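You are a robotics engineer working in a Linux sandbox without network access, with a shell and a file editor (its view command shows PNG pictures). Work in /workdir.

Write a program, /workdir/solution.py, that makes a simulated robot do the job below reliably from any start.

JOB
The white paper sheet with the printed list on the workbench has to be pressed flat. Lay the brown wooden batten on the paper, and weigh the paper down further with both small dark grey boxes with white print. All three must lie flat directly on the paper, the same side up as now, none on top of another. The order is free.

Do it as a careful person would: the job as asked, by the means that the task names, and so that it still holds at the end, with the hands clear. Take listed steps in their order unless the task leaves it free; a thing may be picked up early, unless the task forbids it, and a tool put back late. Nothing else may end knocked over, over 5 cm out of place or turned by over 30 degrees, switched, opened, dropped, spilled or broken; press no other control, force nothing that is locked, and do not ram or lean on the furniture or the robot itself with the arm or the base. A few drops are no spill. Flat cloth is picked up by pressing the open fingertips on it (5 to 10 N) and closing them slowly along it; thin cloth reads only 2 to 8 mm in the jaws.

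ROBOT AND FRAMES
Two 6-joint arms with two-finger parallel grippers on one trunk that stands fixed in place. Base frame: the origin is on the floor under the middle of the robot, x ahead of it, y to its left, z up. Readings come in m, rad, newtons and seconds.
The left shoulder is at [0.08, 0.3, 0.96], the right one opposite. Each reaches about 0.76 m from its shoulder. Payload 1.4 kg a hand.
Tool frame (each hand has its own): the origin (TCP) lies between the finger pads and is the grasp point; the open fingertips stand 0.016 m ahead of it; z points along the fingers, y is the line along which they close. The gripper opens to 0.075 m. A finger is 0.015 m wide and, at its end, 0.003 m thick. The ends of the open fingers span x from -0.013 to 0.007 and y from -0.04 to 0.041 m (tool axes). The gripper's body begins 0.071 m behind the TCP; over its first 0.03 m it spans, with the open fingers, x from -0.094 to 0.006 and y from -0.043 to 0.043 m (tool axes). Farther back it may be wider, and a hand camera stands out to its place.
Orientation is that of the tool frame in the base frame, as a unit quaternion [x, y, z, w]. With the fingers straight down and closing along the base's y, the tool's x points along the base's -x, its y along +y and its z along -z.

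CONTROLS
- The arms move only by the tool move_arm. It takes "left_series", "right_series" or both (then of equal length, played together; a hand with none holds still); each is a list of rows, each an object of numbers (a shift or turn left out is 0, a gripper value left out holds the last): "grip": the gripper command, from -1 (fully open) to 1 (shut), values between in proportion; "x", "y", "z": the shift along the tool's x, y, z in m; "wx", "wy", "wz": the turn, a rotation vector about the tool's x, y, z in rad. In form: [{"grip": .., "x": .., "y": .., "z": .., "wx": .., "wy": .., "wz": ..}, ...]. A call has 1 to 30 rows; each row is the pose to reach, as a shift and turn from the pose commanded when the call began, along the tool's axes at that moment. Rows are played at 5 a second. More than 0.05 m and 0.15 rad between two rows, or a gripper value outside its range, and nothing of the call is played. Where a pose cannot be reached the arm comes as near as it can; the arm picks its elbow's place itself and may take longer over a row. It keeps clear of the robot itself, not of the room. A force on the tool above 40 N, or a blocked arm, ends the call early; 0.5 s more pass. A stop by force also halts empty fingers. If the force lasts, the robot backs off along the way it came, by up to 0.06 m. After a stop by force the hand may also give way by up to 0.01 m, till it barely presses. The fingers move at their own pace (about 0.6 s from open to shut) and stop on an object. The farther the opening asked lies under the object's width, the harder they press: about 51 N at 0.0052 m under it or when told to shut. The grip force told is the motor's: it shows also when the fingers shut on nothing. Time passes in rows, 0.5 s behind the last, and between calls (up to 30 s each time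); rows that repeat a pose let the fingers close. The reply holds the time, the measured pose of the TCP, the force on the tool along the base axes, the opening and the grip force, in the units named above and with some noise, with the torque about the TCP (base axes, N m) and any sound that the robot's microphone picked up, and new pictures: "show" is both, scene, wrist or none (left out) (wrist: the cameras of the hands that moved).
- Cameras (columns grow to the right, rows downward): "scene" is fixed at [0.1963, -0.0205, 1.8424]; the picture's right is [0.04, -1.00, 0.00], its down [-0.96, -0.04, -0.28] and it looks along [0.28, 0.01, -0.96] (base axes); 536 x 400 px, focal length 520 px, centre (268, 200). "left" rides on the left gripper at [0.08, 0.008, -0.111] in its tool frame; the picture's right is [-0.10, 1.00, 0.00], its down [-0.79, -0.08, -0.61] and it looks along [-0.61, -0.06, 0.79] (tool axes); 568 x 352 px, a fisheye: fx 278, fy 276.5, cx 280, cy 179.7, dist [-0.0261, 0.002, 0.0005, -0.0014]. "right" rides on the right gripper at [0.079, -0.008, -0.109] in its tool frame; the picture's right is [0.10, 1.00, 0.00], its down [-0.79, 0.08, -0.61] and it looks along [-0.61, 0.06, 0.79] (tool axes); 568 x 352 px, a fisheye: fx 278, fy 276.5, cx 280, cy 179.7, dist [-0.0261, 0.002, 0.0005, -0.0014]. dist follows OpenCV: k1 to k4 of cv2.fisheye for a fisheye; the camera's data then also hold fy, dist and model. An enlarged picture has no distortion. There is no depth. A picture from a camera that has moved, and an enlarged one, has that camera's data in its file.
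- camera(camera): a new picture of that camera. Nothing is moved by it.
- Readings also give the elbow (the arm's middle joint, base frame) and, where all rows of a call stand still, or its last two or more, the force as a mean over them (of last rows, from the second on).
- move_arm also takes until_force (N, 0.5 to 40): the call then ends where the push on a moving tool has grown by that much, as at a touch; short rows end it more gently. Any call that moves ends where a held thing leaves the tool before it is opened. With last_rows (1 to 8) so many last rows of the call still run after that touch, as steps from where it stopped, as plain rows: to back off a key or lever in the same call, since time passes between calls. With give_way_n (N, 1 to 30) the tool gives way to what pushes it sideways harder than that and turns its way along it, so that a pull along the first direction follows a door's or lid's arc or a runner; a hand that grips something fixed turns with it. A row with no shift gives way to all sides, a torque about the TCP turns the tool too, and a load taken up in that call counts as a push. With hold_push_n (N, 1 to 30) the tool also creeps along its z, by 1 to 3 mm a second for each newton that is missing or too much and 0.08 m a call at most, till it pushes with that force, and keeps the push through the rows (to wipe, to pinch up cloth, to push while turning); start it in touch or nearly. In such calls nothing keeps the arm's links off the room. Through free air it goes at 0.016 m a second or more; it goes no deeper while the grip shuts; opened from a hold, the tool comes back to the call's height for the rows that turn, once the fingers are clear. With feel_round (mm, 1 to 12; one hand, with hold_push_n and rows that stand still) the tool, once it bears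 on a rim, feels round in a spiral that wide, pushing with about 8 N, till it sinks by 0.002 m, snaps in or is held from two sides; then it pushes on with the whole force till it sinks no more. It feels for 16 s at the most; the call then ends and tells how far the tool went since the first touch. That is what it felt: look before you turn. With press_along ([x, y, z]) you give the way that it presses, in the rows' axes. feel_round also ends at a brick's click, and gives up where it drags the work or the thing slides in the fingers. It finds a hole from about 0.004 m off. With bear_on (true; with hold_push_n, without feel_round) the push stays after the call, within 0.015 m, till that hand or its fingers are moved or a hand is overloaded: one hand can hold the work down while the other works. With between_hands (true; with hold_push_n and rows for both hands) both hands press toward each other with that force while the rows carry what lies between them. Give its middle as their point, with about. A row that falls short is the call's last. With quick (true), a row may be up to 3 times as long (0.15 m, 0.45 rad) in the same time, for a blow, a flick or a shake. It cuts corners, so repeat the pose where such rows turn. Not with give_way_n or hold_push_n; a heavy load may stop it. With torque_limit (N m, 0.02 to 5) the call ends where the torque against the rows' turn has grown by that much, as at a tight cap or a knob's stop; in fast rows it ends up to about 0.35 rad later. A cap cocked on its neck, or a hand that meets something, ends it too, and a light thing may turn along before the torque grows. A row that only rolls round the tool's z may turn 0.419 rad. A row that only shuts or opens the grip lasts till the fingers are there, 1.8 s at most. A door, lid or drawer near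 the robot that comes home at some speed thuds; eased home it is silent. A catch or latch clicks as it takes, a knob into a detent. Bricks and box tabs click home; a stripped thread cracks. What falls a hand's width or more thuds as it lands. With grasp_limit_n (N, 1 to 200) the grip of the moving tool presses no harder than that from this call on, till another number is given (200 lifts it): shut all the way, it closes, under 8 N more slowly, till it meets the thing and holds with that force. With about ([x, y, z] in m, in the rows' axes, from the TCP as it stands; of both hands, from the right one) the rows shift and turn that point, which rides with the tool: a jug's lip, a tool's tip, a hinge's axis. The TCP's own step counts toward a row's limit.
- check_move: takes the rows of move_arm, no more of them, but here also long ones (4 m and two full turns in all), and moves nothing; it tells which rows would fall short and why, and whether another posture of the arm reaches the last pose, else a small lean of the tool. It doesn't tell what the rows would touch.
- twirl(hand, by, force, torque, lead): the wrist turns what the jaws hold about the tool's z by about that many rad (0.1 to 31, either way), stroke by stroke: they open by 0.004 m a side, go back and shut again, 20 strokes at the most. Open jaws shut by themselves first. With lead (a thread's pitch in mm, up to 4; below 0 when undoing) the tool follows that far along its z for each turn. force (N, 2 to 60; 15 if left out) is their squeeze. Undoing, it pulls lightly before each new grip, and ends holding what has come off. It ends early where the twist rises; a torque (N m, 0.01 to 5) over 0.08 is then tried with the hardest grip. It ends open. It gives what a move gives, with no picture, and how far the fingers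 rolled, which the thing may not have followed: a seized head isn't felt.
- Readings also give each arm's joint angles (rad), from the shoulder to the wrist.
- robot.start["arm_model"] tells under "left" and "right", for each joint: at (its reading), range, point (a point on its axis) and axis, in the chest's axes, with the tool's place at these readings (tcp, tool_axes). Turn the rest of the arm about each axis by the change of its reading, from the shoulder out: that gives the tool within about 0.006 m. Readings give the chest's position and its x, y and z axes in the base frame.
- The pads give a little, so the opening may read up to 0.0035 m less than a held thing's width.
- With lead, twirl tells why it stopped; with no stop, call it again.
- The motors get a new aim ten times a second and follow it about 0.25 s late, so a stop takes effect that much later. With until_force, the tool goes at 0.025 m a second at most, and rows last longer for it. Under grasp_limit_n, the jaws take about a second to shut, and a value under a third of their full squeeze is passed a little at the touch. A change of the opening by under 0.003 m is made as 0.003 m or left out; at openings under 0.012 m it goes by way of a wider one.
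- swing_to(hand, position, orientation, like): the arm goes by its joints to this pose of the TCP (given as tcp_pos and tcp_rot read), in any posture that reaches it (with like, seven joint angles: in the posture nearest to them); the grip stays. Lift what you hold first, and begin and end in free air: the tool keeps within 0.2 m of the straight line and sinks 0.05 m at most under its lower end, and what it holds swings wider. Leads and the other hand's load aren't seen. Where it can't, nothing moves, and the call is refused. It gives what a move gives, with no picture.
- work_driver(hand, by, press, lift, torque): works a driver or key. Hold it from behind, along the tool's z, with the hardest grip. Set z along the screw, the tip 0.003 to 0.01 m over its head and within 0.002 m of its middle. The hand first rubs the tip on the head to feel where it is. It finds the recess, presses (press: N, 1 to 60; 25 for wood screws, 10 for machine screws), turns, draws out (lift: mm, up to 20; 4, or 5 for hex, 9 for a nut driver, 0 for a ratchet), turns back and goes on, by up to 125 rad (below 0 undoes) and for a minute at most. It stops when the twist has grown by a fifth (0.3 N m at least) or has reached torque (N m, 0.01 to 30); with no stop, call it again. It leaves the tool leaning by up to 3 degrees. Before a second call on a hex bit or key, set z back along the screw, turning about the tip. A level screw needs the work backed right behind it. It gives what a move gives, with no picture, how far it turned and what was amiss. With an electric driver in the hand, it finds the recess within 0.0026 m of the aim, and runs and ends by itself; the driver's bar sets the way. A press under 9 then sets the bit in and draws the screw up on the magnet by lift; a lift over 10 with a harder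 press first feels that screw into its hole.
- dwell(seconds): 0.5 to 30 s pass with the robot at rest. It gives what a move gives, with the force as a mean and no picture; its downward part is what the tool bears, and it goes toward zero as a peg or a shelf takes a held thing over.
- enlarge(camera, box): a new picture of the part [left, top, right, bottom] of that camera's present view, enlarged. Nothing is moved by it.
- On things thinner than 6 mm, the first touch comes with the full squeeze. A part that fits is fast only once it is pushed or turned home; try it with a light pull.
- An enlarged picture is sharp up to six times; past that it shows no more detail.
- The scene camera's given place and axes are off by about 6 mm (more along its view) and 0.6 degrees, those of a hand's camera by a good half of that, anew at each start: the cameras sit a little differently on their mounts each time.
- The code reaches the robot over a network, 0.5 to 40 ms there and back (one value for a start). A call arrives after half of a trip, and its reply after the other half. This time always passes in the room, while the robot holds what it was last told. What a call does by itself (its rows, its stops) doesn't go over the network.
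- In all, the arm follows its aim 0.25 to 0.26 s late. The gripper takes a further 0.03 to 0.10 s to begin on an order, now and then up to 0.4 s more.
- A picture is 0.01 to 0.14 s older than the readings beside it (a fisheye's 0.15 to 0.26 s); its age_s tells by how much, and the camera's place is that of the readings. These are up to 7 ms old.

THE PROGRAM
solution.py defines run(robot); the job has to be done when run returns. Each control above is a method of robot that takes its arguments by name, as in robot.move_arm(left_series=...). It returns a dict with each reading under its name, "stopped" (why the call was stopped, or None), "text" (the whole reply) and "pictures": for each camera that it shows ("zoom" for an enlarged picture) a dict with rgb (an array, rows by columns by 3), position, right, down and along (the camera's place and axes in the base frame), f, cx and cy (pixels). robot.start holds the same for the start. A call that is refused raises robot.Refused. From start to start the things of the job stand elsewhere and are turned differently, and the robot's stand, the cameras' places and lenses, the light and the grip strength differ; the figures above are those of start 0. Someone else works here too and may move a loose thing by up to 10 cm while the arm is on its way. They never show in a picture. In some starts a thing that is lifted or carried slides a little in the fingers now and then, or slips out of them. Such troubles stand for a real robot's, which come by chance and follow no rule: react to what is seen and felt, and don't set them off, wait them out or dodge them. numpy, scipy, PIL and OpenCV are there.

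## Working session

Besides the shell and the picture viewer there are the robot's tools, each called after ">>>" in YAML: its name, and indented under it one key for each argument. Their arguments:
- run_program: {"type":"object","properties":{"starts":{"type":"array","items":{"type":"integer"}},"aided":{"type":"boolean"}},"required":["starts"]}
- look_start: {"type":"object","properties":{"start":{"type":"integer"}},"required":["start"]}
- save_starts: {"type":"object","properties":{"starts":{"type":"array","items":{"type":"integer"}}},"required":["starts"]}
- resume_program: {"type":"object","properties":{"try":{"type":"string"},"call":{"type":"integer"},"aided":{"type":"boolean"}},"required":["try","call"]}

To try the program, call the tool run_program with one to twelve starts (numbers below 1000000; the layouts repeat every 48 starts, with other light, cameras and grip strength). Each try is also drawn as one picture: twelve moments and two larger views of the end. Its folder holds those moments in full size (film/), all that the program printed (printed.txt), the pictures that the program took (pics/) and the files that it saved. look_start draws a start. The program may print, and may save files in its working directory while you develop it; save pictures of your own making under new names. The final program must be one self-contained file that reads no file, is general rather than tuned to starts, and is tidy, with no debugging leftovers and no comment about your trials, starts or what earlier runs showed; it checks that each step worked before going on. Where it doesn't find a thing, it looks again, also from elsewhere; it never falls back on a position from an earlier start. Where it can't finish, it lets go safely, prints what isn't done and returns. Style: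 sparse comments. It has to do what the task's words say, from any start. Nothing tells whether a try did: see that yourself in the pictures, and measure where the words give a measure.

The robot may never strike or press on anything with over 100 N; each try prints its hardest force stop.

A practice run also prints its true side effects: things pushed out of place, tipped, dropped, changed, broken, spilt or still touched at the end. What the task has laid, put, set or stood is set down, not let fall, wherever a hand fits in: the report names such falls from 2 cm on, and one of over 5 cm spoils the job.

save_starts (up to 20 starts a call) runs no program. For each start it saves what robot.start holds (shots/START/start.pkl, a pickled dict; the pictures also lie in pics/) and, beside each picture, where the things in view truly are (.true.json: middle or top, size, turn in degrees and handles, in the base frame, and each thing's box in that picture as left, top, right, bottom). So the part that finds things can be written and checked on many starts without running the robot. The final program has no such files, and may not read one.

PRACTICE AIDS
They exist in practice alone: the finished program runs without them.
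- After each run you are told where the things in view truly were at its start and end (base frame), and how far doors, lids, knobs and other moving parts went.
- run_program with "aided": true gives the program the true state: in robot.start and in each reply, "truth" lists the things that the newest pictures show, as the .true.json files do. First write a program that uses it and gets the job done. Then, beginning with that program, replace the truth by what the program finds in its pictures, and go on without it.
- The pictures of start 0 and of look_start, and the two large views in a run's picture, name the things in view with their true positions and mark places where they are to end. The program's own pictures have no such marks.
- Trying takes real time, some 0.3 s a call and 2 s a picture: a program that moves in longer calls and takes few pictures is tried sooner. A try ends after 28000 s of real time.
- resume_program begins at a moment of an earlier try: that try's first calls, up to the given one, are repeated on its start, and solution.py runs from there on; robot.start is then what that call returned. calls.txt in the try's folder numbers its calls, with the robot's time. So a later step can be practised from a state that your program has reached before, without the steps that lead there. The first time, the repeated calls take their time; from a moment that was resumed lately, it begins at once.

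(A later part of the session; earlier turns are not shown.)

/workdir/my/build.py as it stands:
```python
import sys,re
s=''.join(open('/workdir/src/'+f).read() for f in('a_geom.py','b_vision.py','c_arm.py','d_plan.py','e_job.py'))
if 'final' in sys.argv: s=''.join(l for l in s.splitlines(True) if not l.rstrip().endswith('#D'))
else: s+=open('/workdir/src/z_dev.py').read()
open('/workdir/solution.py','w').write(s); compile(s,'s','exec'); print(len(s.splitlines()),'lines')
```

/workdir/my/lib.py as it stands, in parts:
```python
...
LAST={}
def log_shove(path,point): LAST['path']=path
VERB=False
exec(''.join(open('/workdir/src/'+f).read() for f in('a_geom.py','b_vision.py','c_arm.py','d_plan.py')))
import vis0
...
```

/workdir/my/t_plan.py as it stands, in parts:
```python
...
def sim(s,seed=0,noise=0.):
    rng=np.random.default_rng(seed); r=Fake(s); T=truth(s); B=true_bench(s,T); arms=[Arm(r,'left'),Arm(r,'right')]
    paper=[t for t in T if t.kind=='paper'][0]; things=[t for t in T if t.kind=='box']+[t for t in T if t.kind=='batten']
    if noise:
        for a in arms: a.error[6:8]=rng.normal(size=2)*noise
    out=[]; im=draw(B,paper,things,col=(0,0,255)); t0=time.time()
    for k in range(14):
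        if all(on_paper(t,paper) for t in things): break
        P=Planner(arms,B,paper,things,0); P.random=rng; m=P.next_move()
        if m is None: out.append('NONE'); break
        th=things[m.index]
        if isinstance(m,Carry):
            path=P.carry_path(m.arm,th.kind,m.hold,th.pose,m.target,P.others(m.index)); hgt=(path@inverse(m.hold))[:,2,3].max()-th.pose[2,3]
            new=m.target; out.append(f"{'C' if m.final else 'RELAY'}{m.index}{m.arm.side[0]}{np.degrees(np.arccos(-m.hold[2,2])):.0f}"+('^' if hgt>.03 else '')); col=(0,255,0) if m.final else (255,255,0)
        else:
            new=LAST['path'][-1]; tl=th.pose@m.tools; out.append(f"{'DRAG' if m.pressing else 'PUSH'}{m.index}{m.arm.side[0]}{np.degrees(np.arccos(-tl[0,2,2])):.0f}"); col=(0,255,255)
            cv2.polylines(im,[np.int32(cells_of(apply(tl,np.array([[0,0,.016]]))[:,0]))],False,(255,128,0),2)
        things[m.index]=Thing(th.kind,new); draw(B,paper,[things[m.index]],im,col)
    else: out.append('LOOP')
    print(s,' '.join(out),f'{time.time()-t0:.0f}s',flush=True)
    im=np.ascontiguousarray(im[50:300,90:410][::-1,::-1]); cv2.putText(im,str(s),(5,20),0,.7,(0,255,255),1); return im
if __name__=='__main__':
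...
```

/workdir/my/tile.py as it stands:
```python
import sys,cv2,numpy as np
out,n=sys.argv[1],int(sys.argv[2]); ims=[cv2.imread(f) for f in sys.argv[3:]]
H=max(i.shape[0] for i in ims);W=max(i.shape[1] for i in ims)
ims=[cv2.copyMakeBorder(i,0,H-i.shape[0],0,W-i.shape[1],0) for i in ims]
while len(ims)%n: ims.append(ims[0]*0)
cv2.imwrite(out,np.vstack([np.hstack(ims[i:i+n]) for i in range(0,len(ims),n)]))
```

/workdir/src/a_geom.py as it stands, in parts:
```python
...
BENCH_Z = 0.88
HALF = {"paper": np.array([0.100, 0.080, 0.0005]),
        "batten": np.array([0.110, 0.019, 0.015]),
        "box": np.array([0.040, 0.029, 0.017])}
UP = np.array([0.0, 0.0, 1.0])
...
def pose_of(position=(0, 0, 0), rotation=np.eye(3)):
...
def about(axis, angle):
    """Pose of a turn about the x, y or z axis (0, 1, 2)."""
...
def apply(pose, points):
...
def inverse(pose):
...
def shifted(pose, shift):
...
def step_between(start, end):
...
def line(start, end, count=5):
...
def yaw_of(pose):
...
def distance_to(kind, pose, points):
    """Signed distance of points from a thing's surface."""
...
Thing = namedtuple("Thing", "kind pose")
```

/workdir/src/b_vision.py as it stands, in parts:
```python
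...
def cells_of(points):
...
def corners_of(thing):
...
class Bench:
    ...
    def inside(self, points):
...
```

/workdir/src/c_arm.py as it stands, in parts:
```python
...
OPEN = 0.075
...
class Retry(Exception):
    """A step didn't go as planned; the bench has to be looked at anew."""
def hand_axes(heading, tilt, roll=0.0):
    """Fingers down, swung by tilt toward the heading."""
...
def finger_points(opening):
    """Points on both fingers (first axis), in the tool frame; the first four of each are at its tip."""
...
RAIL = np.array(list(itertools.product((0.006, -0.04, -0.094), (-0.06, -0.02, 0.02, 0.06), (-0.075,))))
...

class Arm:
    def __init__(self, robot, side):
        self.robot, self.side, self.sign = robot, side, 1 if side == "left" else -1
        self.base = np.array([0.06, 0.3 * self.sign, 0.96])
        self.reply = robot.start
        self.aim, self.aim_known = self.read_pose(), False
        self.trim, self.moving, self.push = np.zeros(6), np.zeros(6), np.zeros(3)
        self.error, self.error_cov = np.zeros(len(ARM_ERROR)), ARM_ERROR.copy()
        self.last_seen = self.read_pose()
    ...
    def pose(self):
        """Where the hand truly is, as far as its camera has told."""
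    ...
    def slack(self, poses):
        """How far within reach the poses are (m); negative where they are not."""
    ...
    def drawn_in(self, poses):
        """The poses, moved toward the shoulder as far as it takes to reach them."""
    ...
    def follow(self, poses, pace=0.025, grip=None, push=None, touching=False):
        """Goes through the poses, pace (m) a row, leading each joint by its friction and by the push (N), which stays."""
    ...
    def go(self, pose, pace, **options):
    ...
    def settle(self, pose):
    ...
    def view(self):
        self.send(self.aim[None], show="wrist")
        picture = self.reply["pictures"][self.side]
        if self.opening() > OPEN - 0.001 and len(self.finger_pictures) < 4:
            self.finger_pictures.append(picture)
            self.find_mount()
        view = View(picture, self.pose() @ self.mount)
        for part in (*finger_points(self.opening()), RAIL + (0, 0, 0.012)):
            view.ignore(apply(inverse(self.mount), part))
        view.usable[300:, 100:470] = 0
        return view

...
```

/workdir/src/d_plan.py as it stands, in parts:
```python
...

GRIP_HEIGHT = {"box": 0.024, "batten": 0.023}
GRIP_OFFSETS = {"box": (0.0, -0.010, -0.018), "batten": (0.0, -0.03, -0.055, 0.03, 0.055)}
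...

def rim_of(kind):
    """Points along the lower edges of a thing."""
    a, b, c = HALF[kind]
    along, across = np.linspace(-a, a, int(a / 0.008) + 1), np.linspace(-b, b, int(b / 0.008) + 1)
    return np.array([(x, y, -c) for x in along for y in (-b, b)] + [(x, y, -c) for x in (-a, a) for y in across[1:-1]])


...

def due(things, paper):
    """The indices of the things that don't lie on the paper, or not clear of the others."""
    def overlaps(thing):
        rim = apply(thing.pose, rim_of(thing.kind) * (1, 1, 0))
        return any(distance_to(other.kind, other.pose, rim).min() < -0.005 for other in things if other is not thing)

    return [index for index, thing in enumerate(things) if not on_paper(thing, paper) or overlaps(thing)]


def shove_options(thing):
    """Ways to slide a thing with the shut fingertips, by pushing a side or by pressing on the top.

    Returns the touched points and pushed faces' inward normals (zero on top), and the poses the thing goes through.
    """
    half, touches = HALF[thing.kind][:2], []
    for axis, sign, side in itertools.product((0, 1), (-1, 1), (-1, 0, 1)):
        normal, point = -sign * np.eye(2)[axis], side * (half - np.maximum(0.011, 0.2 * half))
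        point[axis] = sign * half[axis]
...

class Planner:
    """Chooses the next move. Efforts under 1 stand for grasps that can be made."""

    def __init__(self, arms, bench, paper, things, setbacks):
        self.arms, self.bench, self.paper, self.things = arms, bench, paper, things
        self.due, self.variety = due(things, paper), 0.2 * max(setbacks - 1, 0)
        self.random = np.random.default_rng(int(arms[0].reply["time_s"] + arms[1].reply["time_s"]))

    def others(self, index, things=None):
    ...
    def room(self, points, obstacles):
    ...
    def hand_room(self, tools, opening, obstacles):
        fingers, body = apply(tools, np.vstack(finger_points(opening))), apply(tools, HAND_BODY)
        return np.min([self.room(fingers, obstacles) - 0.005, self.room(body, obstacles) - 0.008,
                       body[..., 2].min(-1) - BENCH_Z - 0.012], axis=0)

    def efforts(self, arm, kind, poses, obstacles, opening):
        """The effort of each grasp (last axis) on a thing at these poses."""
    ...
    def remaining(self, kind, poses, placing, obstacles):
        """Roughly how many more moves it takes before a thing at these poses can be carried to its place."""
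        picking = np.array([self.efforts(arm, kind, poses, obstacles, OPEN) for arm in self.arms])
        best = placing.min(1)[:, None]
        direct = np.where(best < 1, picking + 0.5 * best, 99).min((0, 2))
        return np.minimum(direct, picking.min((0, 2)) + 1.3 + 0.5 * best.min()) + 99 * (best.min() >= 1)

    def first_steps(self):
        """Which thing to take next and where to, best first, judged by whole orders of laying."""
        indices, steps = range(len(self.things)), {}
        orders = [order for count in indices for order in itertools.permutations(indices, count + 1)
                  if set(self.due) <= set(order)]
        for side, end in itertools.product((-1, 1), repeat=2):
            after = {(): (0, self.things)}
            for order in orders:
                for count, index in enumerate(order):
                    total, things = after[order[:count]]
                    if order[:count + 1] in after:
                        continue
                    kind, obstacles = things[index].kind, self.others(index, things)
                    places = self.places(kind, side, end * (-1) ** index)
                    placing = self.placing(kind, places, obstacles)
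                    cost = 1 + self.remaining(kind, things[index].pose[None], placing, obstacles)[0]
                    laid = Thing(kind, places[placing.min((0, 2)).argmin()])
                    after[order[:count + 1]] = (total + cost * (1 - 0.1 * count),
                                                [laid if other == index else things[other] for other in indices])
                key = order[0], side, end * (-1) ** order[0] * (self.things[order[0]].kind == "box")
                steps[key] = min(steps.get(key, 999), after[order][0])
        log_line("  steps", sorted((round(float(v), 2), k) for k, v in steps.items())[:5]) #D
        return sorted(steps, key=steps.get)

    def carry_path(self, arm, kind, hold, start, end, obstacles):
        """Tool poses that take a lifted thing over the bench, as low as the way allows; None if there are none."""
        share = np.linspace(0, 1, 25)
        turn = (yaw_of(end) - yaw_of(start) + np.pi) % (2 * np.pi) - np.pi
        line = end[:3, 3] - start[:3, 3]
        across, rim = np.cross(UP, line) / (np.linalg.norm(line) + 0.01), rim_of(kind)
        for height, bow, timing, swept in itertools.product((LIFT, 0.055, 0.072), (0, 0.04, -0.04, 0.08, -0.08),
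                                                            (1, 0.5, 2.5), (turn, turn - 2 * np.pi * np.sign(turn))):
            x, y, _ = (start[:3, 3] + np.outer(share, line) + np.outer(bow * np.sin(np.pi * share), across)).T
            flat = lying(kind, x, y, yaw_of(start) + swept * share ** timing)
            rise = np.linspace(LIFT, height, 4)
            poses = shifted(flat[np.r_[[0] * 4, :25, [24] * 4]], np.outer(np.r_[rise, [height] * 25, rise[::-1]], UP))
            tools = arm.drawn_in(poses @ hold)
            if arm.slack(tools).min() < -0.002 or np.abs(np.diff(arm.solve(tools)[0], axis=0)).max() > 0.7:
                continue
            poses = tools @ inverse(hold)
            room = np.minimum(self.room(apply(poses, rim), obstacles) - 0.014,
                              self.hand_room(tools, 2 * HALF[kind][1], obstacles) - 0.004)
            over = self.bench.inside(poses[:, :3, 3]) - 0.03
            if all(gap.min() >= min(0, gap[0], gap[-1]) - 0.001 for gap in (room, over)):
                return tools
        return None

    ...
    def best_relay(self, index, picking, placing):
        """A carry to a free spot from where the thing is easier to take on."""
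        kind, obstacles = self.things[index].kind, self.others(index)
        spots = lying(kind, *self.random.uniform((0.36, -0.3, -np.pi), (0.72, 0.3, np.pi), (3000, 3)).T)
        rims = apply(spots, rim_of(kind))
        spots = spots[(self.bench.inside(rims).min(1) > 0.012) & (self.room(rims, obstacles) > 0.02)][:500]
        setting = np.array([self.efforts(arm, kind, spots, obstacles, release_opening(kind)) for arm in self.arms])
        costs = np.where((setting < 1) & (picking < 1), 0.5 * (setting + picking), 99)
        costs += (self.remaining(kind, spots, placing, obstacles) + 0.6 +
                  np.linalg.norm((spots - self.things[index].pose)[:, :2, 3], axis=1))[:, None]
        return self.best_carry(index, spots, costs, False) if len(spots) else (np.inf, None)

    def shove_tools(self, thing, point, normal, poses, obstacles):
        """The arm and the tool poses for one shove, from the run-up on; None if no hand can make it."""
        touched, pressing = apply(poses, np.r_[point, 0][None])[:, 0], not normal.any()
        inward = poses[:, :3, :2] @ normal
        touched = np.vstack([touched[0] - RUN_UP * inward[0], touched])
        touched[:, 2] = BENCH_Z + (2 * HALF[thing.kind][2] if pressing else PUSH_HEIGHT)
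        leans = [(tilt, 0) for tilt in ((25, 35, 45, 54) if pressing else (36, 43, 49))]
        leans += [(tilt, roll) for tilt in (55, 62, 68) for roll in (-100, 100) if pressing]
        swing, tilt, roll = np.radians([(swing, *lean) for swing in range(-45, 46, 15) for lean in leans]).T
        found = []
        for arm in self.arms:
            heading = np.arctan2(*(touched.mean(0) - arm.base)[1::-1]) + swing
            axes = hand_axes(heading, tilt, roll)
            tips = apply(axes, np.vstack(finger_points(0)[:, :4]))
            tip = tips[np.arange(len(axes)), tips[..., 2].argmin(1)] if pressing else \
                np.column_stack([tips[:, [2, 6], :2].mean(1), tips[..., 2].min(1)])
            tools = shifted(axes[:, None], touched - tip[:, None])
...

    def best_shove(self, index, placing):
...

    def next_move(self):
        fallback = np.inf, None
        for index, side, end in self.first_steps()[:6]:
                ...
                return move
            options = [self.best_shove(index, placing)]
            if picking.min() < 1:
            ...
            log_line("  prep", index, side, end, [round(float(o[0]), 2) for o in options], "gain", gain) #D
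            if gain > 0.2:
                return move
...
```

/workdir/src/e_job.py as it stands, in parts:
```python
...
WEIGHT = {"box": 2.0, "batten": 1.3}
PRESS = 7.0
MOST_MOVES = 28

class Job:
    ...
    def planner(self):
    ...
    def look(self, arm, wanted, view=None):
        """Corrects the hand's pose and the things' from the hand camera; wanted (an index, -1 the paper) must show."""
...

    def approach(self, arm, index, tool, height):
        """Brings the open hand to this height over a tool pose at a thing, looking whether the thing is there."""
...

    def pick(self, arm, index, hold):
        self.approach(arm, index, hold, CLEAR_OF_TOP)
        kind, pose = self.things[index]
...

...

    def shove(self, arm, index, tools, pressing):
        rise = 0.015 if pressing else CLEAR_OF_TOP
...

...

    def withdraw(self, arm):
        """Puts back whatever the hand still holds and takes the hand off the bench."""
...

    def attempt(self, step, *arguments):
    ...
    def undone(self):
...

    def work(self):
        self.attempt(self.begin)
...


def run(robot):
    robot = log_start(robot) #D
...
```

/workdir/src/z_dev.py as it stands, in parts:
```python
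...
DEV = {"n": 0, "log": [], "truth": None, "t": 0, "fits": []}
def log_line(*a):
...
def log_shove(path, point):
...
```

View /workdir/my/t.png

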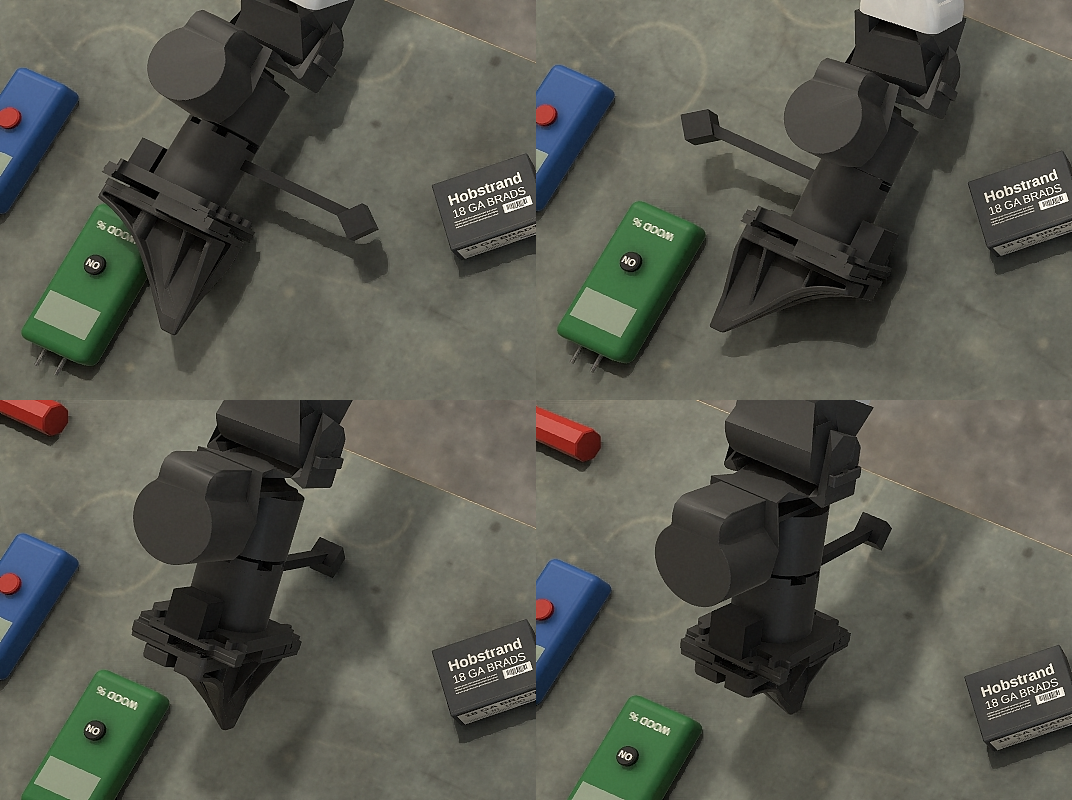

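```bash
cd /workdir && cp -r src my/src_v1 && python3 - <<'E'
def sub(f,a,b,n=1):
    s=open(f).read(); assert s.count(a)>=1,(f,a); open(f,'w').write(s.replace(a,b) if n==0 else s.replace(a,b,n))
def cut(f,a,b,new):
    s=open(f).read(); i=s.index(a); j=s.index(b,i) if b else len(s); open(f,'w').write(s[:i]+new+s[j:])
V,A,P,J,Z=('/workdir/src/'+f for f in('b_vision.py','c_arm.py','d_plan.py','e_job.py','z_dev.py'))
cut(A,'RAIL = ','class Arm:','''RAIL = np.array(list(itertools.product((0.006, -0.04, -0.094), (-0.046, 0, 0.046), (-0.073,))))
HAND_BODY = np.vstack([RAIL, list(itertools.product((0.078, 0.1), (-0.019, 0.019), (-0.111, -0.133))),
                       list(itertools.product((-0.01, -0.08), (-0.035, 0.035), (-0.13, -0.18, -0.24))),
                       [(0.045, 0, -0.11)]])


''')
sub(A,'RAIL + (0, 0, 0.012)','RAIL * (1, 1.3, 0.86)')
cut(P,'GRIP_HEIGHT','def rim_of','''GRIP_OFFSETS = {"box": (0.0, -0.010, -0.018, -0.028), "batten": (0.0, -0.03, -0.055, 0.03, 0.055, -0.08)}
LIFT = 0.025
CLEAR_OF_TOP = 0.036
# How the shut hand may push: tilt and roll (degrees), and the fingertips' height over the bench.
LEANS = np.array([(38, 0, 0.009), (48, 0, 0.011), (57, 90, 0.009), (57, -90, 0.009), (68, 90, 0.016), (68, -90, 0.016)])
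FINGER_RADIUS = 0.004
STRIDE = 0.003

# Hold and tools are tool poses in the thing's frame.
Carry = namedtuple("Carry", "arm index hold target final")
Push = namedtuple("Push", "arm index tools")


def holds_for(kind):
    """All level grasps across the thing's width, and how much each is disliked."""
    flip, tilt, offset = np.array(list(itertools.product(
        (0, np.pi), np.radians((-12, 3, 15, 25, 33, 39, 45, 50, 55)), GRIP_OFFSETS[kind]))).T
    height = np.maximum(0.0235, 0.0125 + 0.1 * np.sin(tilt) - 0.111 * np.cos(tilt))
    place = np.column_stack([offset, 0 * offset, height - HALF[kind][2]])
    dislike = 0.3 * (tilt / tilt.max()) ** 6 + 0.3 * (offset / offset.min()) ** 2
    return about(2, flip) @ pose_of(place) @ hand_axes(0, tilt), dislike


def backed_off(tools, height):
    """The tool poses raised by this height and drawn back along the fingers."""
    back = -tools[..., :3, 2] * (1, 1, 0) / np.maximum(-tools[..., 2:3, 2], 0.65)
    return shifted(tools, height * (UP + back))


''')
cut(P,'def shove_options','class Planner','''def nearest_contact(half, tip, edge):
    """The point of a rectangle that is nearest to a finger's edge, and the way there from the edge (complex numbers)."""
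    corners = half[0] * np.array([1, 1, -1, -1]) + 1j * half[1] * np.array([1, -1, 1, -1])
    share = np.clip(((corners - tip[:, None]) / edge[:, None]).real, 0, 1)
    on_edge = tip[:, None] + np.pad(share, ((0, 0), (0, 1))) * edge[:, None]
    on_rim = on_edge.real.clip(-half[0], half[0]) + 1j * on_edge.imag.clip(-half[1], half[1])
    nearest = np.arange(len(tip)), np.abs(on_rim - on_edge).argmin(1)
    return on_rim[nearest], (on_rim - on_edge)[nearest] + 1e-12


def pushed(half, tip, edge, way, friction):
    """The shifts and turns (x, y, yaw) that a sliding rectangle has made after every fifth stride of a finger's edge."""
    middle, yaw, stages, gyration = 0 * tip, np.zeros(len(tip)), [], (half ** 2).sum()
    for stride in range(36):
        turn = np.exp(1j * yaw)
        point, gap = nearest_contact(half, (tip + stride * STRIDE * way - middle) / turn, edge / turn)
        normal, lever = gap / np.abs(gap), 1j * point
        sticking = way / turn - lever * (way / turn * lever.conj()).real / (gyration + np.abs(point) ** 2)
        force = normal * np.exp(1j * np.angle(sticking / normal).clip(-friction, friction))
        spin = (force * lever.conj()).real / gyration
        amount = np.maximum(FINGER_RADIUS - np.abs(gap), 0) / ((force + spin * lever) / normal).real
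        middle, yaw = middle + turn * force * amount, yaw + spin * amount
        if stride % 5 == 0:
            stages.append(np.column_stack([middle.real, middle.imag, yaw]))
    return np.stack(stages, 1)


def planar(steps):
    return pose_of(steps * (1, 1, 0)) @ about(2, steps[..., 2])


''')
cut(P,'    def shove_tools','    def next_move','''    def push_starts(self, arm, thing, count=40000):
        """Random tool poses with the shut fingers beside a thing (in its frame), and the pushing edges' tips and lengths."""
        half, to_thing = HALF[thing.kind], inverse(thing.pose)
        tilt, roll, height = self.random.choice(LEANS, count).T
        tilt, roll = np.radians(tilt), np.radians(roll)
        heading = np.arctan2(*(thing.pose[:3, 3] - arm.base)[1::-1]) + self.random.uniform(-1, 1, count)
        axes = hand_axes(heading - yaw_of(thing.pose), tilt, roll)
        spot = self.random.uniform(-1, 1, (count, 3)) * (half + 0.04)
        spot[:, 2] = height + FINGER_RADIUS - half[2]
        tips = np.column_stack([0.002 - 0.006 * np.cos(roll), 0 * roll, 0 * roll + 0.012])
        tools = shifted(axes, spot - apply(axes, tips[:, None])[:, 0])
        tip = spot[:, :2] @ (1, 1j)
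        edge = -axes[:, :2, 2] @ (1, 1j) * (2 * half[2] - height) / np.cos(tilt)
        gap = np.abs(nearest_contact(half, tip, edge)[1]) - FINGER_RADIUS
        good = (gap > 0.009) & (gap < 0.016) & (arm.slack(thing.pose @ tools) > 0.001)
        return tools[good][:1500], tip[good][:1500], edge[good][:1500]

    def best_push(self, arm, index, placing):
        thing, others = self.things[index], self.others(index)
        half, rim = HALF[thing.kind], rim_of(thing.kind)
        tools, tip, edge = (np.repeat(part, 4, 0) for part in self.push_starts(arm, thing))
        if not len(tools):
            return np.inf, None
        gap = nearest_contact(half, tip, edge)[1]
        way = gap / np.abs(gap) * np.exp(1j * self.random.uniform(-0.9, 0.9, len(tip)))
        stages = np.array([pushed(half[:2], tip + miss * way, edge, way, friction)
                           for miss, friction in ((0, 0.35), (0.003j, 0.2), (-0.003j, 0.2))])
        lengths = 5 * STRIDE * np.arange(stages.shape[2])
        tools = shifted(tools[:, None], lengths[:, None] * np.column_stack([way.real, way.imag, 0 * way.real])[:, None])

        grid = np.array([0.008, 0.008, 0.12])
        cells, lookup = np.unique(np.rint(stages / grid).reshape(-1, 3), axis=0, return_inverse=True)
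        lookup, poses = lookup.reshape(stages.shape[:3]), thing.pose @ planar(cells * grid)
        rims = apply(poses, rim)
        gaps = np.array([self.room(rims, others) - 0.012, self.room(rims, [self.paper]) - 0.008,
                         self.bench.inside(rims).min(-1) - 0.015])
        free = (gaps >= np.minimum(gaps[:, lookup[0, 0, 0], None], 0) - 0.001).all(0)
        possible = np.logical_and.accumulate(free[lookup].all(0) & (arm.slack(thing.pose @ tools) > 0.001), 1)
        values, needed = np.full(len(cells), 99.0), np.unique(lookup[:, possible])
        for part in np.array_split(needed, 1 + len(needed) // 200):
            values[part] = self.remaining(thing.kind, poses[part], placing, others)
        costs = np.where(possible, values[lookup].mean(0), np.inf) + 0.7 + 3 * lengths + 0.3 * (1 + tools[..., 2, 2])
        costs += self.variety * self.random.random((len(costs), 1))
        costs[:, :2] = np.inf
        for rank in np.argsort(costs, axis=None)[:600]:
            option, last = np.unravel_index(rank, costs.shape)
            path, moved = tools[option, :last + 1], planar(stages[0, option, :last + 1])
            stops = thing.pose @ np.vstack([path, backed_off(path[[0, -1]], CLEAR_OF_TOP)])
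            backs = np.vstack([finger_points(0)[:, 6:][finger_points(0)[:, 6:, 0] < 0], HAND_BODY])
            if costs[option, last] < 50 and self.hand_room(stops, 0, others).min() > 0 and \\
                    distance_to(thing.kind, moved, apply(path, backs)).min() > 0.002 and \\
                    distance_to("paper", self.paper.pose, stops[:, :3, 3]).min() > 0.0:
                log_push(thing.pose @ moved[-1], tip[option], edge[option], way[option], last, costs[option, last]) #D
                return costs[option, last], Push(arm, index, path[[0, -1]])
        return np.inf, None

''')
sub(P,''' and \\
                    distance_to("paper", self.paper.pose, stops[:, :3, 3]).min() > 0.0:''',':')
sub(P,'options = [self.best_shove(index, placing)]','''on_bench = distance_to("paper", self.paper.pose, apply(thing.pose, rim_of(thing.kind))).min() > 0.002
            options = [(np.inf, None)] + [self.best_push(arm, index, placing) for arm in self.arms if on_bench]''')
sub(P,'''        return np.minimum(direct, picking.min((0, 2)) + 1.3 + 0.5 * best.min()) + 99 * (best.min() >= 1)''',
'''        distance = np.min([np.linalg.norm((poses[:, :3, 3] - arm.base)[:, :2], axis=1) for arm in self.arms], axis=0)
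        easiest = picking.min((0, 2))
        easiest += (easiest >= 1) * FAR * np.maximum(distance - 0.64, 0)
        return np.minimum(direct, easiest + 1.3 + 0.5 * best.min()) + 99 * (best.min() >= 1)''')
sub(P,'STRIDE = 0.003\n','STRIDE = 0.003\nFAR = 40\n')
sub(P,'body[..., 2].min(-1) - BENCH_Z - 0.012','body[..., 2].min(-1) - BENCH_Z - 0.007')
sub('/workdir/my/lib.py',"def log_shove(path,point): LAST['path']=path","def log_push(end,tip,edge,way,last,cost): LAST[float(cost)]=(end,tip,edge,way,last)")
cut('/workdir/my/t_plan.py','        else:\n            new=LAST','        things[m.index]=Thing','''        else:
            key=[k for k,v in LAST.items() if abs(v[3]-np.exp(1j*np.angle((m.tools[1]-m.tools[0])[:2,3]@(1,1j))))<1e-6][0]
            end,tip,edge,way,last=LAST[key]; n=rng.normal(size=2)*.002
            st=pushed(HALF[th.kind][:2],np.array([tip+n@(1,1j)]),np.array([edge]),np.array([way]),rng.uniform(.15,.45))[0,last]
            new=th.pose@planar(st); tl=th.pose@m.tools; out.append(f"P{m.index}{m.arm.side[0]}{np.degrees(np.arccos(-tl[0,2,2])):.0f}"); col=(0,255,255)
            cv2.polylines(im,[np.int32(cells_of(apply(tl,np.array([[0,0,.016]]))[:,0]))],False,(255,128,0),2)
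            cv2.polylines(im,[np.int32(cells_of(apply(tl[0],np.array([[0,0,.016],[0,0,-.03]]))))],False,(255,0,255),1)
''')
sub('/workdir/my/t_plan.py','im[50:300,90:410]','im[50:320,90:410]')
sub('/workdir/my/t_plan.py','range(14)','range(int(os.environ.get("K",14)))')
E
cd my && export OMP_NUM_THREADS=1 && (timeout 550 python3 t_plan.py p0.png 3 5 7 8 10 > p0.txt 2>&1 & timeout 550 python3 t_plan.py p1.png 33 24 26 37 42 > p1.txt 2>&1; wait); cat p0.txt p1.txt; python3 tile.py t.png 1 p0.png p1.png
```

```text
3 C2r39 C1r45 P0l68 C0r50 12s
5 C0r39 P1l38 C1l25 RELAY2l55 C2r33 23s
7 C2r39 C2r33 C2r33 C2r33 C2r33 C2r33 C2r33 C2r33 C2r33 C2r33 C2r33 C2r33 C2r33 C2r33 LOOP 36s
8 C1l15 C2r45 P0r48 C0r39^ 14s
10 C2r15 C1l33 P0r57 C0r55 11s
33 C1l15 C2r25 P0r68 P0r57 C0r50^ 17s
24 C1l15 C0r39 RELAY2l55^ C2r25 13s
26 C2r39 C1r55 P0r57 C0r50 12s
37 P1l38 C1l33 RELAY2l50^ C2r33 P0r68 C0r45^ 21s
42 C1l15 C2r39 P0l57 C0r45^ 13s
```

View /workdir/my/t.png

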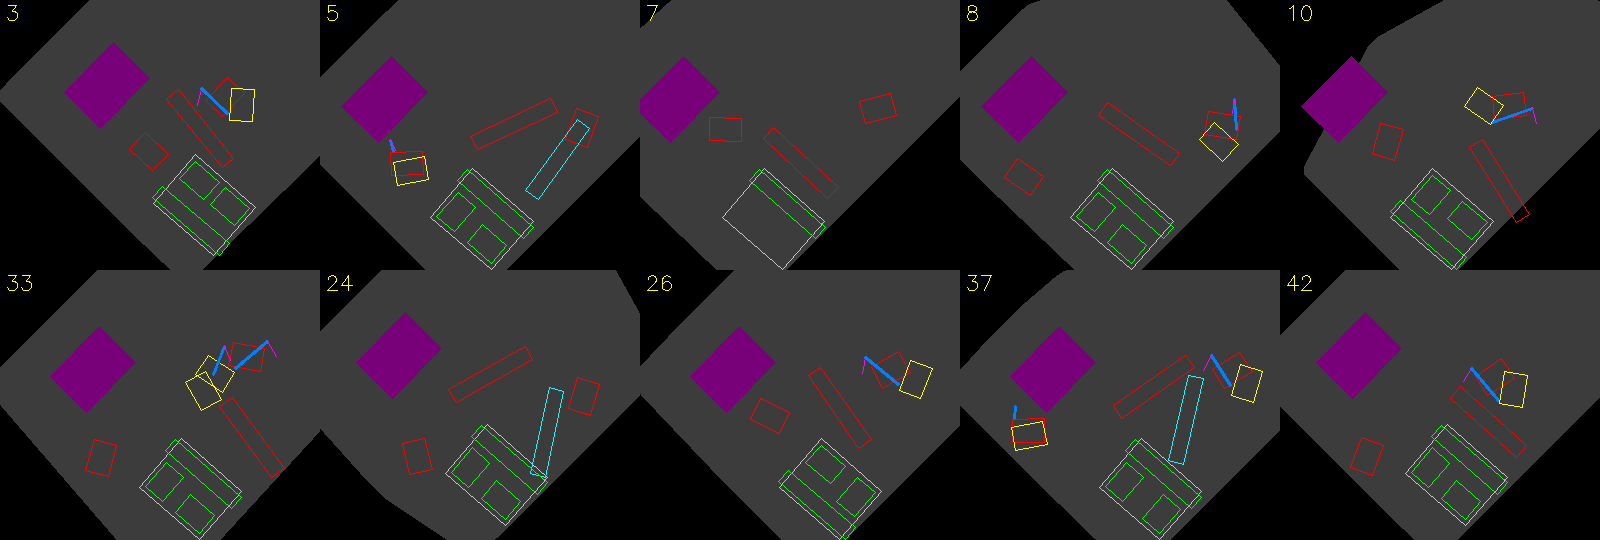

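```bash
cd /workdir && cat > my/ed.py <<'E'
def sub(f,a,b,n=1):
    s=open(f).read(); assert s.count(a)>=1,(f,a); open(f,'w').write(s.replace(a,b) if n==0 else s.replace(a,b,n))
def cut(f,a,b,new):
    s=open(f).read(); i=s.index(a); j=s.index(b,i) if b else len(s); open(f,'w').write(s[:i]+new+s[j:])
G,V,A,P,J,Z=('/workdir/src/'+f for f in('a_geom.py','b_vision.py','c_arm.py','d_plan.py','e_job.py','z_dev.py'))
E
cd my && python3 - <<'E'
from ed import *
cut(P,'    def first_steps','    def carry_path','''    def crowding(self, thing, laid, obstacles):
        """What it costs that others lie in the way of the carry, or of a hand that has to push the thing first."""
        def count(end, width):
            way = np.linspace(thing.pose[:3, 3], np.r_[end[:2], thing.pose[2, 3]], 12)
            return sum(distance_to(other.kind, other.pose, way).min() < width for other in obstacles)

        inward = min((arm.base - thing.pose[:3, 3] for arm in self.arms), key=np.linalg.norm)
        to_push = min(self.efforts(arm, thing.kind, thing.pose, [], OPEN).min() for arm in self.arms) >= 1
        return 0.4 * count(laid.pose[:3, 3], 0.04) + to_push * count(thing.pose[:3, 3] + 0.35 * inward, 0.07)

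    def first_steps(self):
        """Which thing to take next and where to, best first, judged by whole orders of laying."""
        indices, steps = range(len(self.things)), {}
        orders = [order for count in indices for order in itertools.permutations(indices, count + 1)
                  if set(self.due) <= set(order)]
        for side, end in itertools.product((-1, 1), repeat=2):
            after = {(): (0, self.things)}
            for order in orders:
                for count, index in enumerate(order):
                    total, things = after[order[:count]]
                    if order[:count + 1] in after:
                        continue
                    thing, obstacles = things[index], self.others(index, things)
                    places = self.places(thing.kind, side, end * (-1) ** index)
                    placing = self.placing(thing.kind, places, obstacles)
                    laid = Thing(thing.kind, places[placing.min((0, 2)).argmin()])
                    cost = self.remaining(thing.kind, thing.pose[None], placing, obstacles)[0]
                    cost += self.crowding(thing, laid, obstacles) + 1
                    if index not in self.due:
                        cost += 1 if np.linalg.norm((laid.pose - thing.pose)[:2, 3]) > 0.025 else 999
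                    after[order[:count + 1]] = (total + cost * (1 - 0.02 * count),
                                                [laid if other == index else things[other] for other in indices])
                key = order[0], side, end * (-1) ** order[0] * (self.things[order[0]].kind == "box")
                steps[key] = min(steps.get(key, 9999), after[order][0])
        log_line("  steps", sorted((round(float(v), 2), k) for k, v in steps.items())[:5]) #D
        ranked = sorted(steps, key=steps.get)
        return [step for step in ranked if step == ranked[0] or step[0] in self.due]

''')
sub(P,'''        possible = np.logical_and.accumulate(free[lookup].all(0) & (arm.slack(thing.pose @ tools) > 0.001), 1)
''','''        slack = np.minimum.accumulate(arm.slack(thing.pose @ tools), 1)
        possible = np.logical_and.accumulate(free[lookup].all(0), 1) & (slack > 0.001)
''')
sub(P,'''        costs += self.variety * self.random.random((len(costs), 1))''','''        costs += 12 * np.maximum(0.025 - slack, 0) + self.variety * self.random.random((len(costs), 1))''')
sub(P,'if gain > 0.2:','if gain > 0:')
sub(P,'''                  np.linalg.norm((spots - self.things[index].pose)[:, :2, 3], axis=1))[:, None]''','''                  0.3 * (self.room(apply(spots, rim_of(kind)), [self.paper]) < 0.01) +
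                  np.linalg.norm((spots - self.things[index].pose)[:, :2, 3], axis=1))[:, None]''')
E
export OMP_NUM_THREADS=1 && (timeout 550 python3 t_plan.py p0.png 7 12 36 > p0.txt 2>&1 & timeout 550 python3 t_plan.py p1.png 16 39 45 > p1.txt 2>&1; wait); cat p0.txt p1.txt; python3 tile.py t.png 1 p0.png p1.png
```

```text
7 P1l48 C2r39 C1l39 P0r68 C0l55^ 17s
12 C2r50 P1l68 P1l68 P1l68 P1l68 P1l68 P1l68 P1l68 P1l68 P1l68 P1l68 P1l68 P1l68 P1l68 LOOP 24s
36 C0r45 C0l50 C2r55 P1l68 P1l68 P1l57 P1l57 P1l57 P1l57 P1l57 P1l57 P1l57 P1l57 P1l57 LOOP 23s
16 P1l57 C2r39 C1l55 C0r55 11s
39 C2l45 C0r50 C0l50 P1r57 P1r57 P1r57 P1r57 P1r57 P1r57 P1r57 P1r57 P1r57 P1r57 P1r68 LOOP 27s
45 P1l68 P1l68 C2l50^ P1l68 C1l55 C0l55 11s
```

View /workdir/my/t.png

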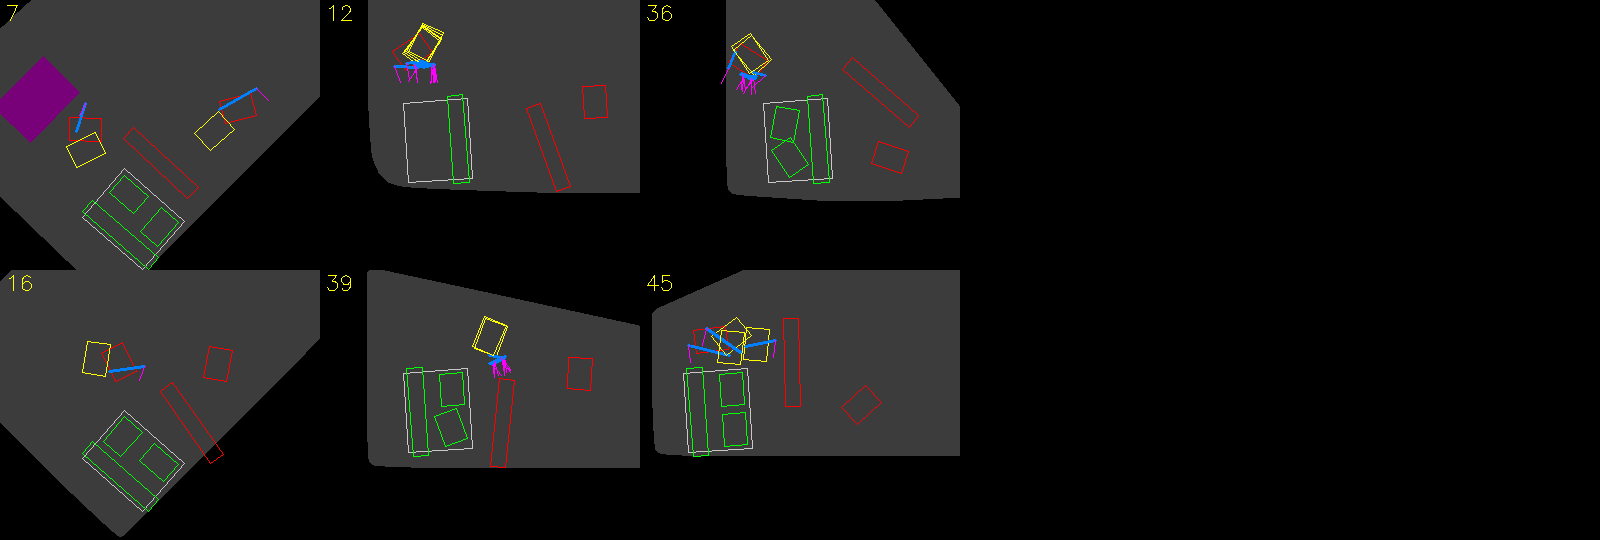

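```bash
cd /workdir/my && python3 - <<'E'
from ed import *
cut(J,'    def shove(','    def withdraw','''    def push(self, arm, index, tools):
        self.approach(arm, index, tools[0], 0)
        start, end = self.things[index].pose @ tools
        if min(arm.slack(start), arm.slack(end)) < -0.004:
            raise Retry(f"the {self.things[index].kind} is out of reach")
        arm.go(start, 0.006)
        arm.settle(start)
        log_line("  at start", step_between(start, arm.pose())[:3] * 1000) #D
        arm.follow(line(start, end), 0.004, touching=True)
        log_line("  at end", step_between(end, arm.pose())[:3] * 1000); DEV["pushed"] = start, arm.pose() #D
        clear = shifted(end, 0.006 * (start - end)[:3, 3] / np.linalg.norm((start - end)[:3, 3]))
        arm.follow([clear, *line(clear, backed_off(clear, CLEAR_OF_TOP))], 0.007)

    def make(self, move):
        if isinstance(move, Push):
            self.push(*move)
        else:
            self.pick(move.arm, move.index, move.hold)
            self.place(move.arm, move.target, move.hold, move.final)

''')
cut(J,'    def approach(','    def pick','''    def approach(self, arm, index, tool, opening):
        """Brings the hand just over a tool pose at a thing, looking whether the thing is there."""
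        arm.follow(backed_off(self.things[index].pose @ tool, 0.07), 0.03, opening)
        self.look(arm, index)
        for _ in range(3):
            arm.go(backed_off(self.things[index].pose @ tool, CLEAR_OF_TOP), 0.01)
            self.look(arm, index)
            miss = step_between(backed_off(self.things[index].pose @ tool, CLEAR_OF_TOP), arm.pose())[:3]
            if abs(miss @ np.cross(UP, arm.pose()[:3, 2])) < 0.004:
                break

''')
sub(J,'''            miss = step_between(backed_off(self.things[index].pose @ tool, CLEAR_OF_TOP), arm.pose())[:3]
            if abs(miss @ np.cross(UP, arm.pose()[:3, 2])) < 0.004:
''','''            over = arm.drawn_in(backed_off(self.things[index].pose @ tool, CLEAR_OF_TOP))
            if np.linalg.norm(step_between(over, arm.pose())[:2]) < 0.005:
''')
sub(J,'self.approach(arm, index, hold, CLEAR_OF_TOP)','self.approach(arm, index, hold, OPEN)')
sub(J,'PRESS = 7.0\n','')
sub(J,'MOST_MOVES = 28','MOST_MOVES = 13')
cut(J,'    def work(','def run(','''    def advance(self):
        """Makes one move and tells whether the bench shows it."""
        move = self.paper and due(self.things, self.paper) and self.planner().next_move()
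        if not move:
            self.attempt(self.survey)
            return False
        log_plan(self, move) #D
        before = self.things[move.index]
        made = self.attempt(self.make, move)
        any(self.attempt(self.withdraw, move.arm) for _ in range(3))
        self.attempt(self.survey)
        log_result(self, move, before) #D
        if not made and self.setbacks and self.paper:
            self.attempt(self.take_bearings, move.arm)
        return made and not any(same_place(before, thing) for thing in self.things)

    def work(self):
        self.attempt(self.begin)
        for _ in range(MOST_MOVES):
            if not self.undone() or self.setbacks > 5:
                break
            self.setbacks = 0 if self.advance() else self.setbacks + 1


''')
sub(P,'def due(','''def same_place(thing, other):
    return thing.kind == other.kind and distance_to(other.kind, other.pose, corners_of(thing)).max() < 0.005


def due(''')
cut(Z,'def log_shove',None,'''def log_push(end, tip, edge, way, last, cost):
    DEV.setdefault("push", []).append((end, tip, edge, way, last))


def _xy(pose):
    return f"({pose[0, 3] * 1000:.0f},{pose[1, 3] * 1000:.0f},{np.degrees(yaw_of(pose)) % 180:.0f})"


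def log_plan(job, move):
    thing = job.things[move.index]
    if isinstance(move, Push):
        way = np.exp(1j * np.angle((move.tools[1] - move.tools[0])[:2, 3] @ (1, 1j)))
        DEV["chosen"] = end, tip, edge, way, last = [p for p in DEV["push"] if abs(p[3] - way) < 1e-6][-1]
        tool, tag = move.tools[0], f"PUSH tip {tip * 1000:.0f} way {np.degrees(np.angle(way)):.0f} len {last * 15}"
    else:
        end, tool, tag = move.target, move.hold, ("CARRY" if move.final else "RELAY") + f" off {np.linalg.norm(move.hold[:2, 3]) * 1000:.0f}"
    DEV["end"] = end
    DEV["head"] = f"{tag} {thing.kind} {move.arm.side} tilt {np.degrees(np.arccos(-tool[2, 2])):.0f} slack {move.arm.slack(thing.pose @ tool) * 1000:.0f} {_xy(thing.pose)} -> {_xy(end)}"
    log_line("plan", DEV["head"], "call", DEV["calls"]); DEV["call0"] = DEV["calls"]


def log_result(job, move, before):
    near = [t for t in job.things if t.kind == before.kind]
    got = min(near, key=lambda t: np.linalg.norm((t.pose - DEV["end"])[:2, 3]), default=None)
    log_line("PLAN", DEV["call0"], DEV["head"], "got", got and _xy(got.pose))
    if got and isinstance(move, Push):
        DEV["fits"].append(dict(push=DEV["chosen"], kind=before.kind, before=before.pose, after=got.pose, tools=move.tools, real=DEV.get("pushed")))
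''')
E
cd .. && python3 my/build.py; grep -v "     mv" runs/012_start0/dbg.txt | grep -B3 "RETRY the paper" | cut -c1-230; grep -B4 -A8 "RETRY stopped" runs/012_start0/dbg.txt | cut -c1-200 | sed 's/  */ /g'; python3 my/tile.py my/t.png 2 runs/012_start0/v03[1-4].jpg
```

```text
1337 lines
   in hand [-0.37  0.02 -0.1 ] [-0.03 -0.36  0.01] [42.] [44.]
   look v33 True err [-10.85   1.34   3.17] [ 0.74 -1.18  0.79] change [ 0.27 -1.63  0.91] [-0.48 -0.84  0.05] [32. 79.  0.] [55. 79.  0.]
       truth [('ten', [0.397, -0.053, 0.895], -131.0, 0), ('ist', [0.437, -0.086, 0.88], None, None), ('box', [0.417, -0.151, 0.921], 139.0, 1), ('box', [0.499, -0.074, 0.897], 50.0, 0)]
RETRY the paper is not where it was
right joints allow a turn about the tool's z of: [2.443, -1.571]
chest position: [-0.0001, 0.0001, 0.96]
chest axes: [[1.0, 0.0, 0.0], [0.0, 1.0, 0.0], [0.0, 0.0, 1.0]]
stopped in row 10 (right hand): the held thing left the tool; the commanded pose is now the measured one
RETRY stopped in row 10 (right hand): the held thing left the tool; the commanded pose is now the measured one
 mv 59 142.6 [1.88 0.39 0.5 ] dq [-0.08 0.08 0.03 -0.57 -0.14 0. ] trim [ 0.04 -0.04 -0.01 0.28 0.07 -0. ] F [4.8, 2.6, 1.2] 0.0
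 mv 60 148.3 [-0.71 0.06 0.56] dq [-0.08 -0.35 0.18 -0.06 -0.11 0.02] trim [ 0.08 0.14 -0.11 0.31 0.13 -0.01] F [1.8, 0.7, 1.7] 0.0749
 fit box 0.82 0.78
 fit box 0.82 0.84
 fit batten 0.95 0.97
 fit paper 0.05 0.97
 survey v17 [('box', [533.0, -15.0], 55.7), ('box', [624.0, -231.0], 98.1), ('batten', [395.0, -56.0], 49.1), ('paper', [434.0, -90.0], 48.9)]
 truth [('ten', [0.397, -0.053, 0.895], -131.0, 0), ('ist', [0.437, -0.086, 0.88], None, None), ('box', [0.626, -0.228, 0.897], 98.0, 0), ('box', [0.535, -0.012, 0.897], 56.0, 0)]
```

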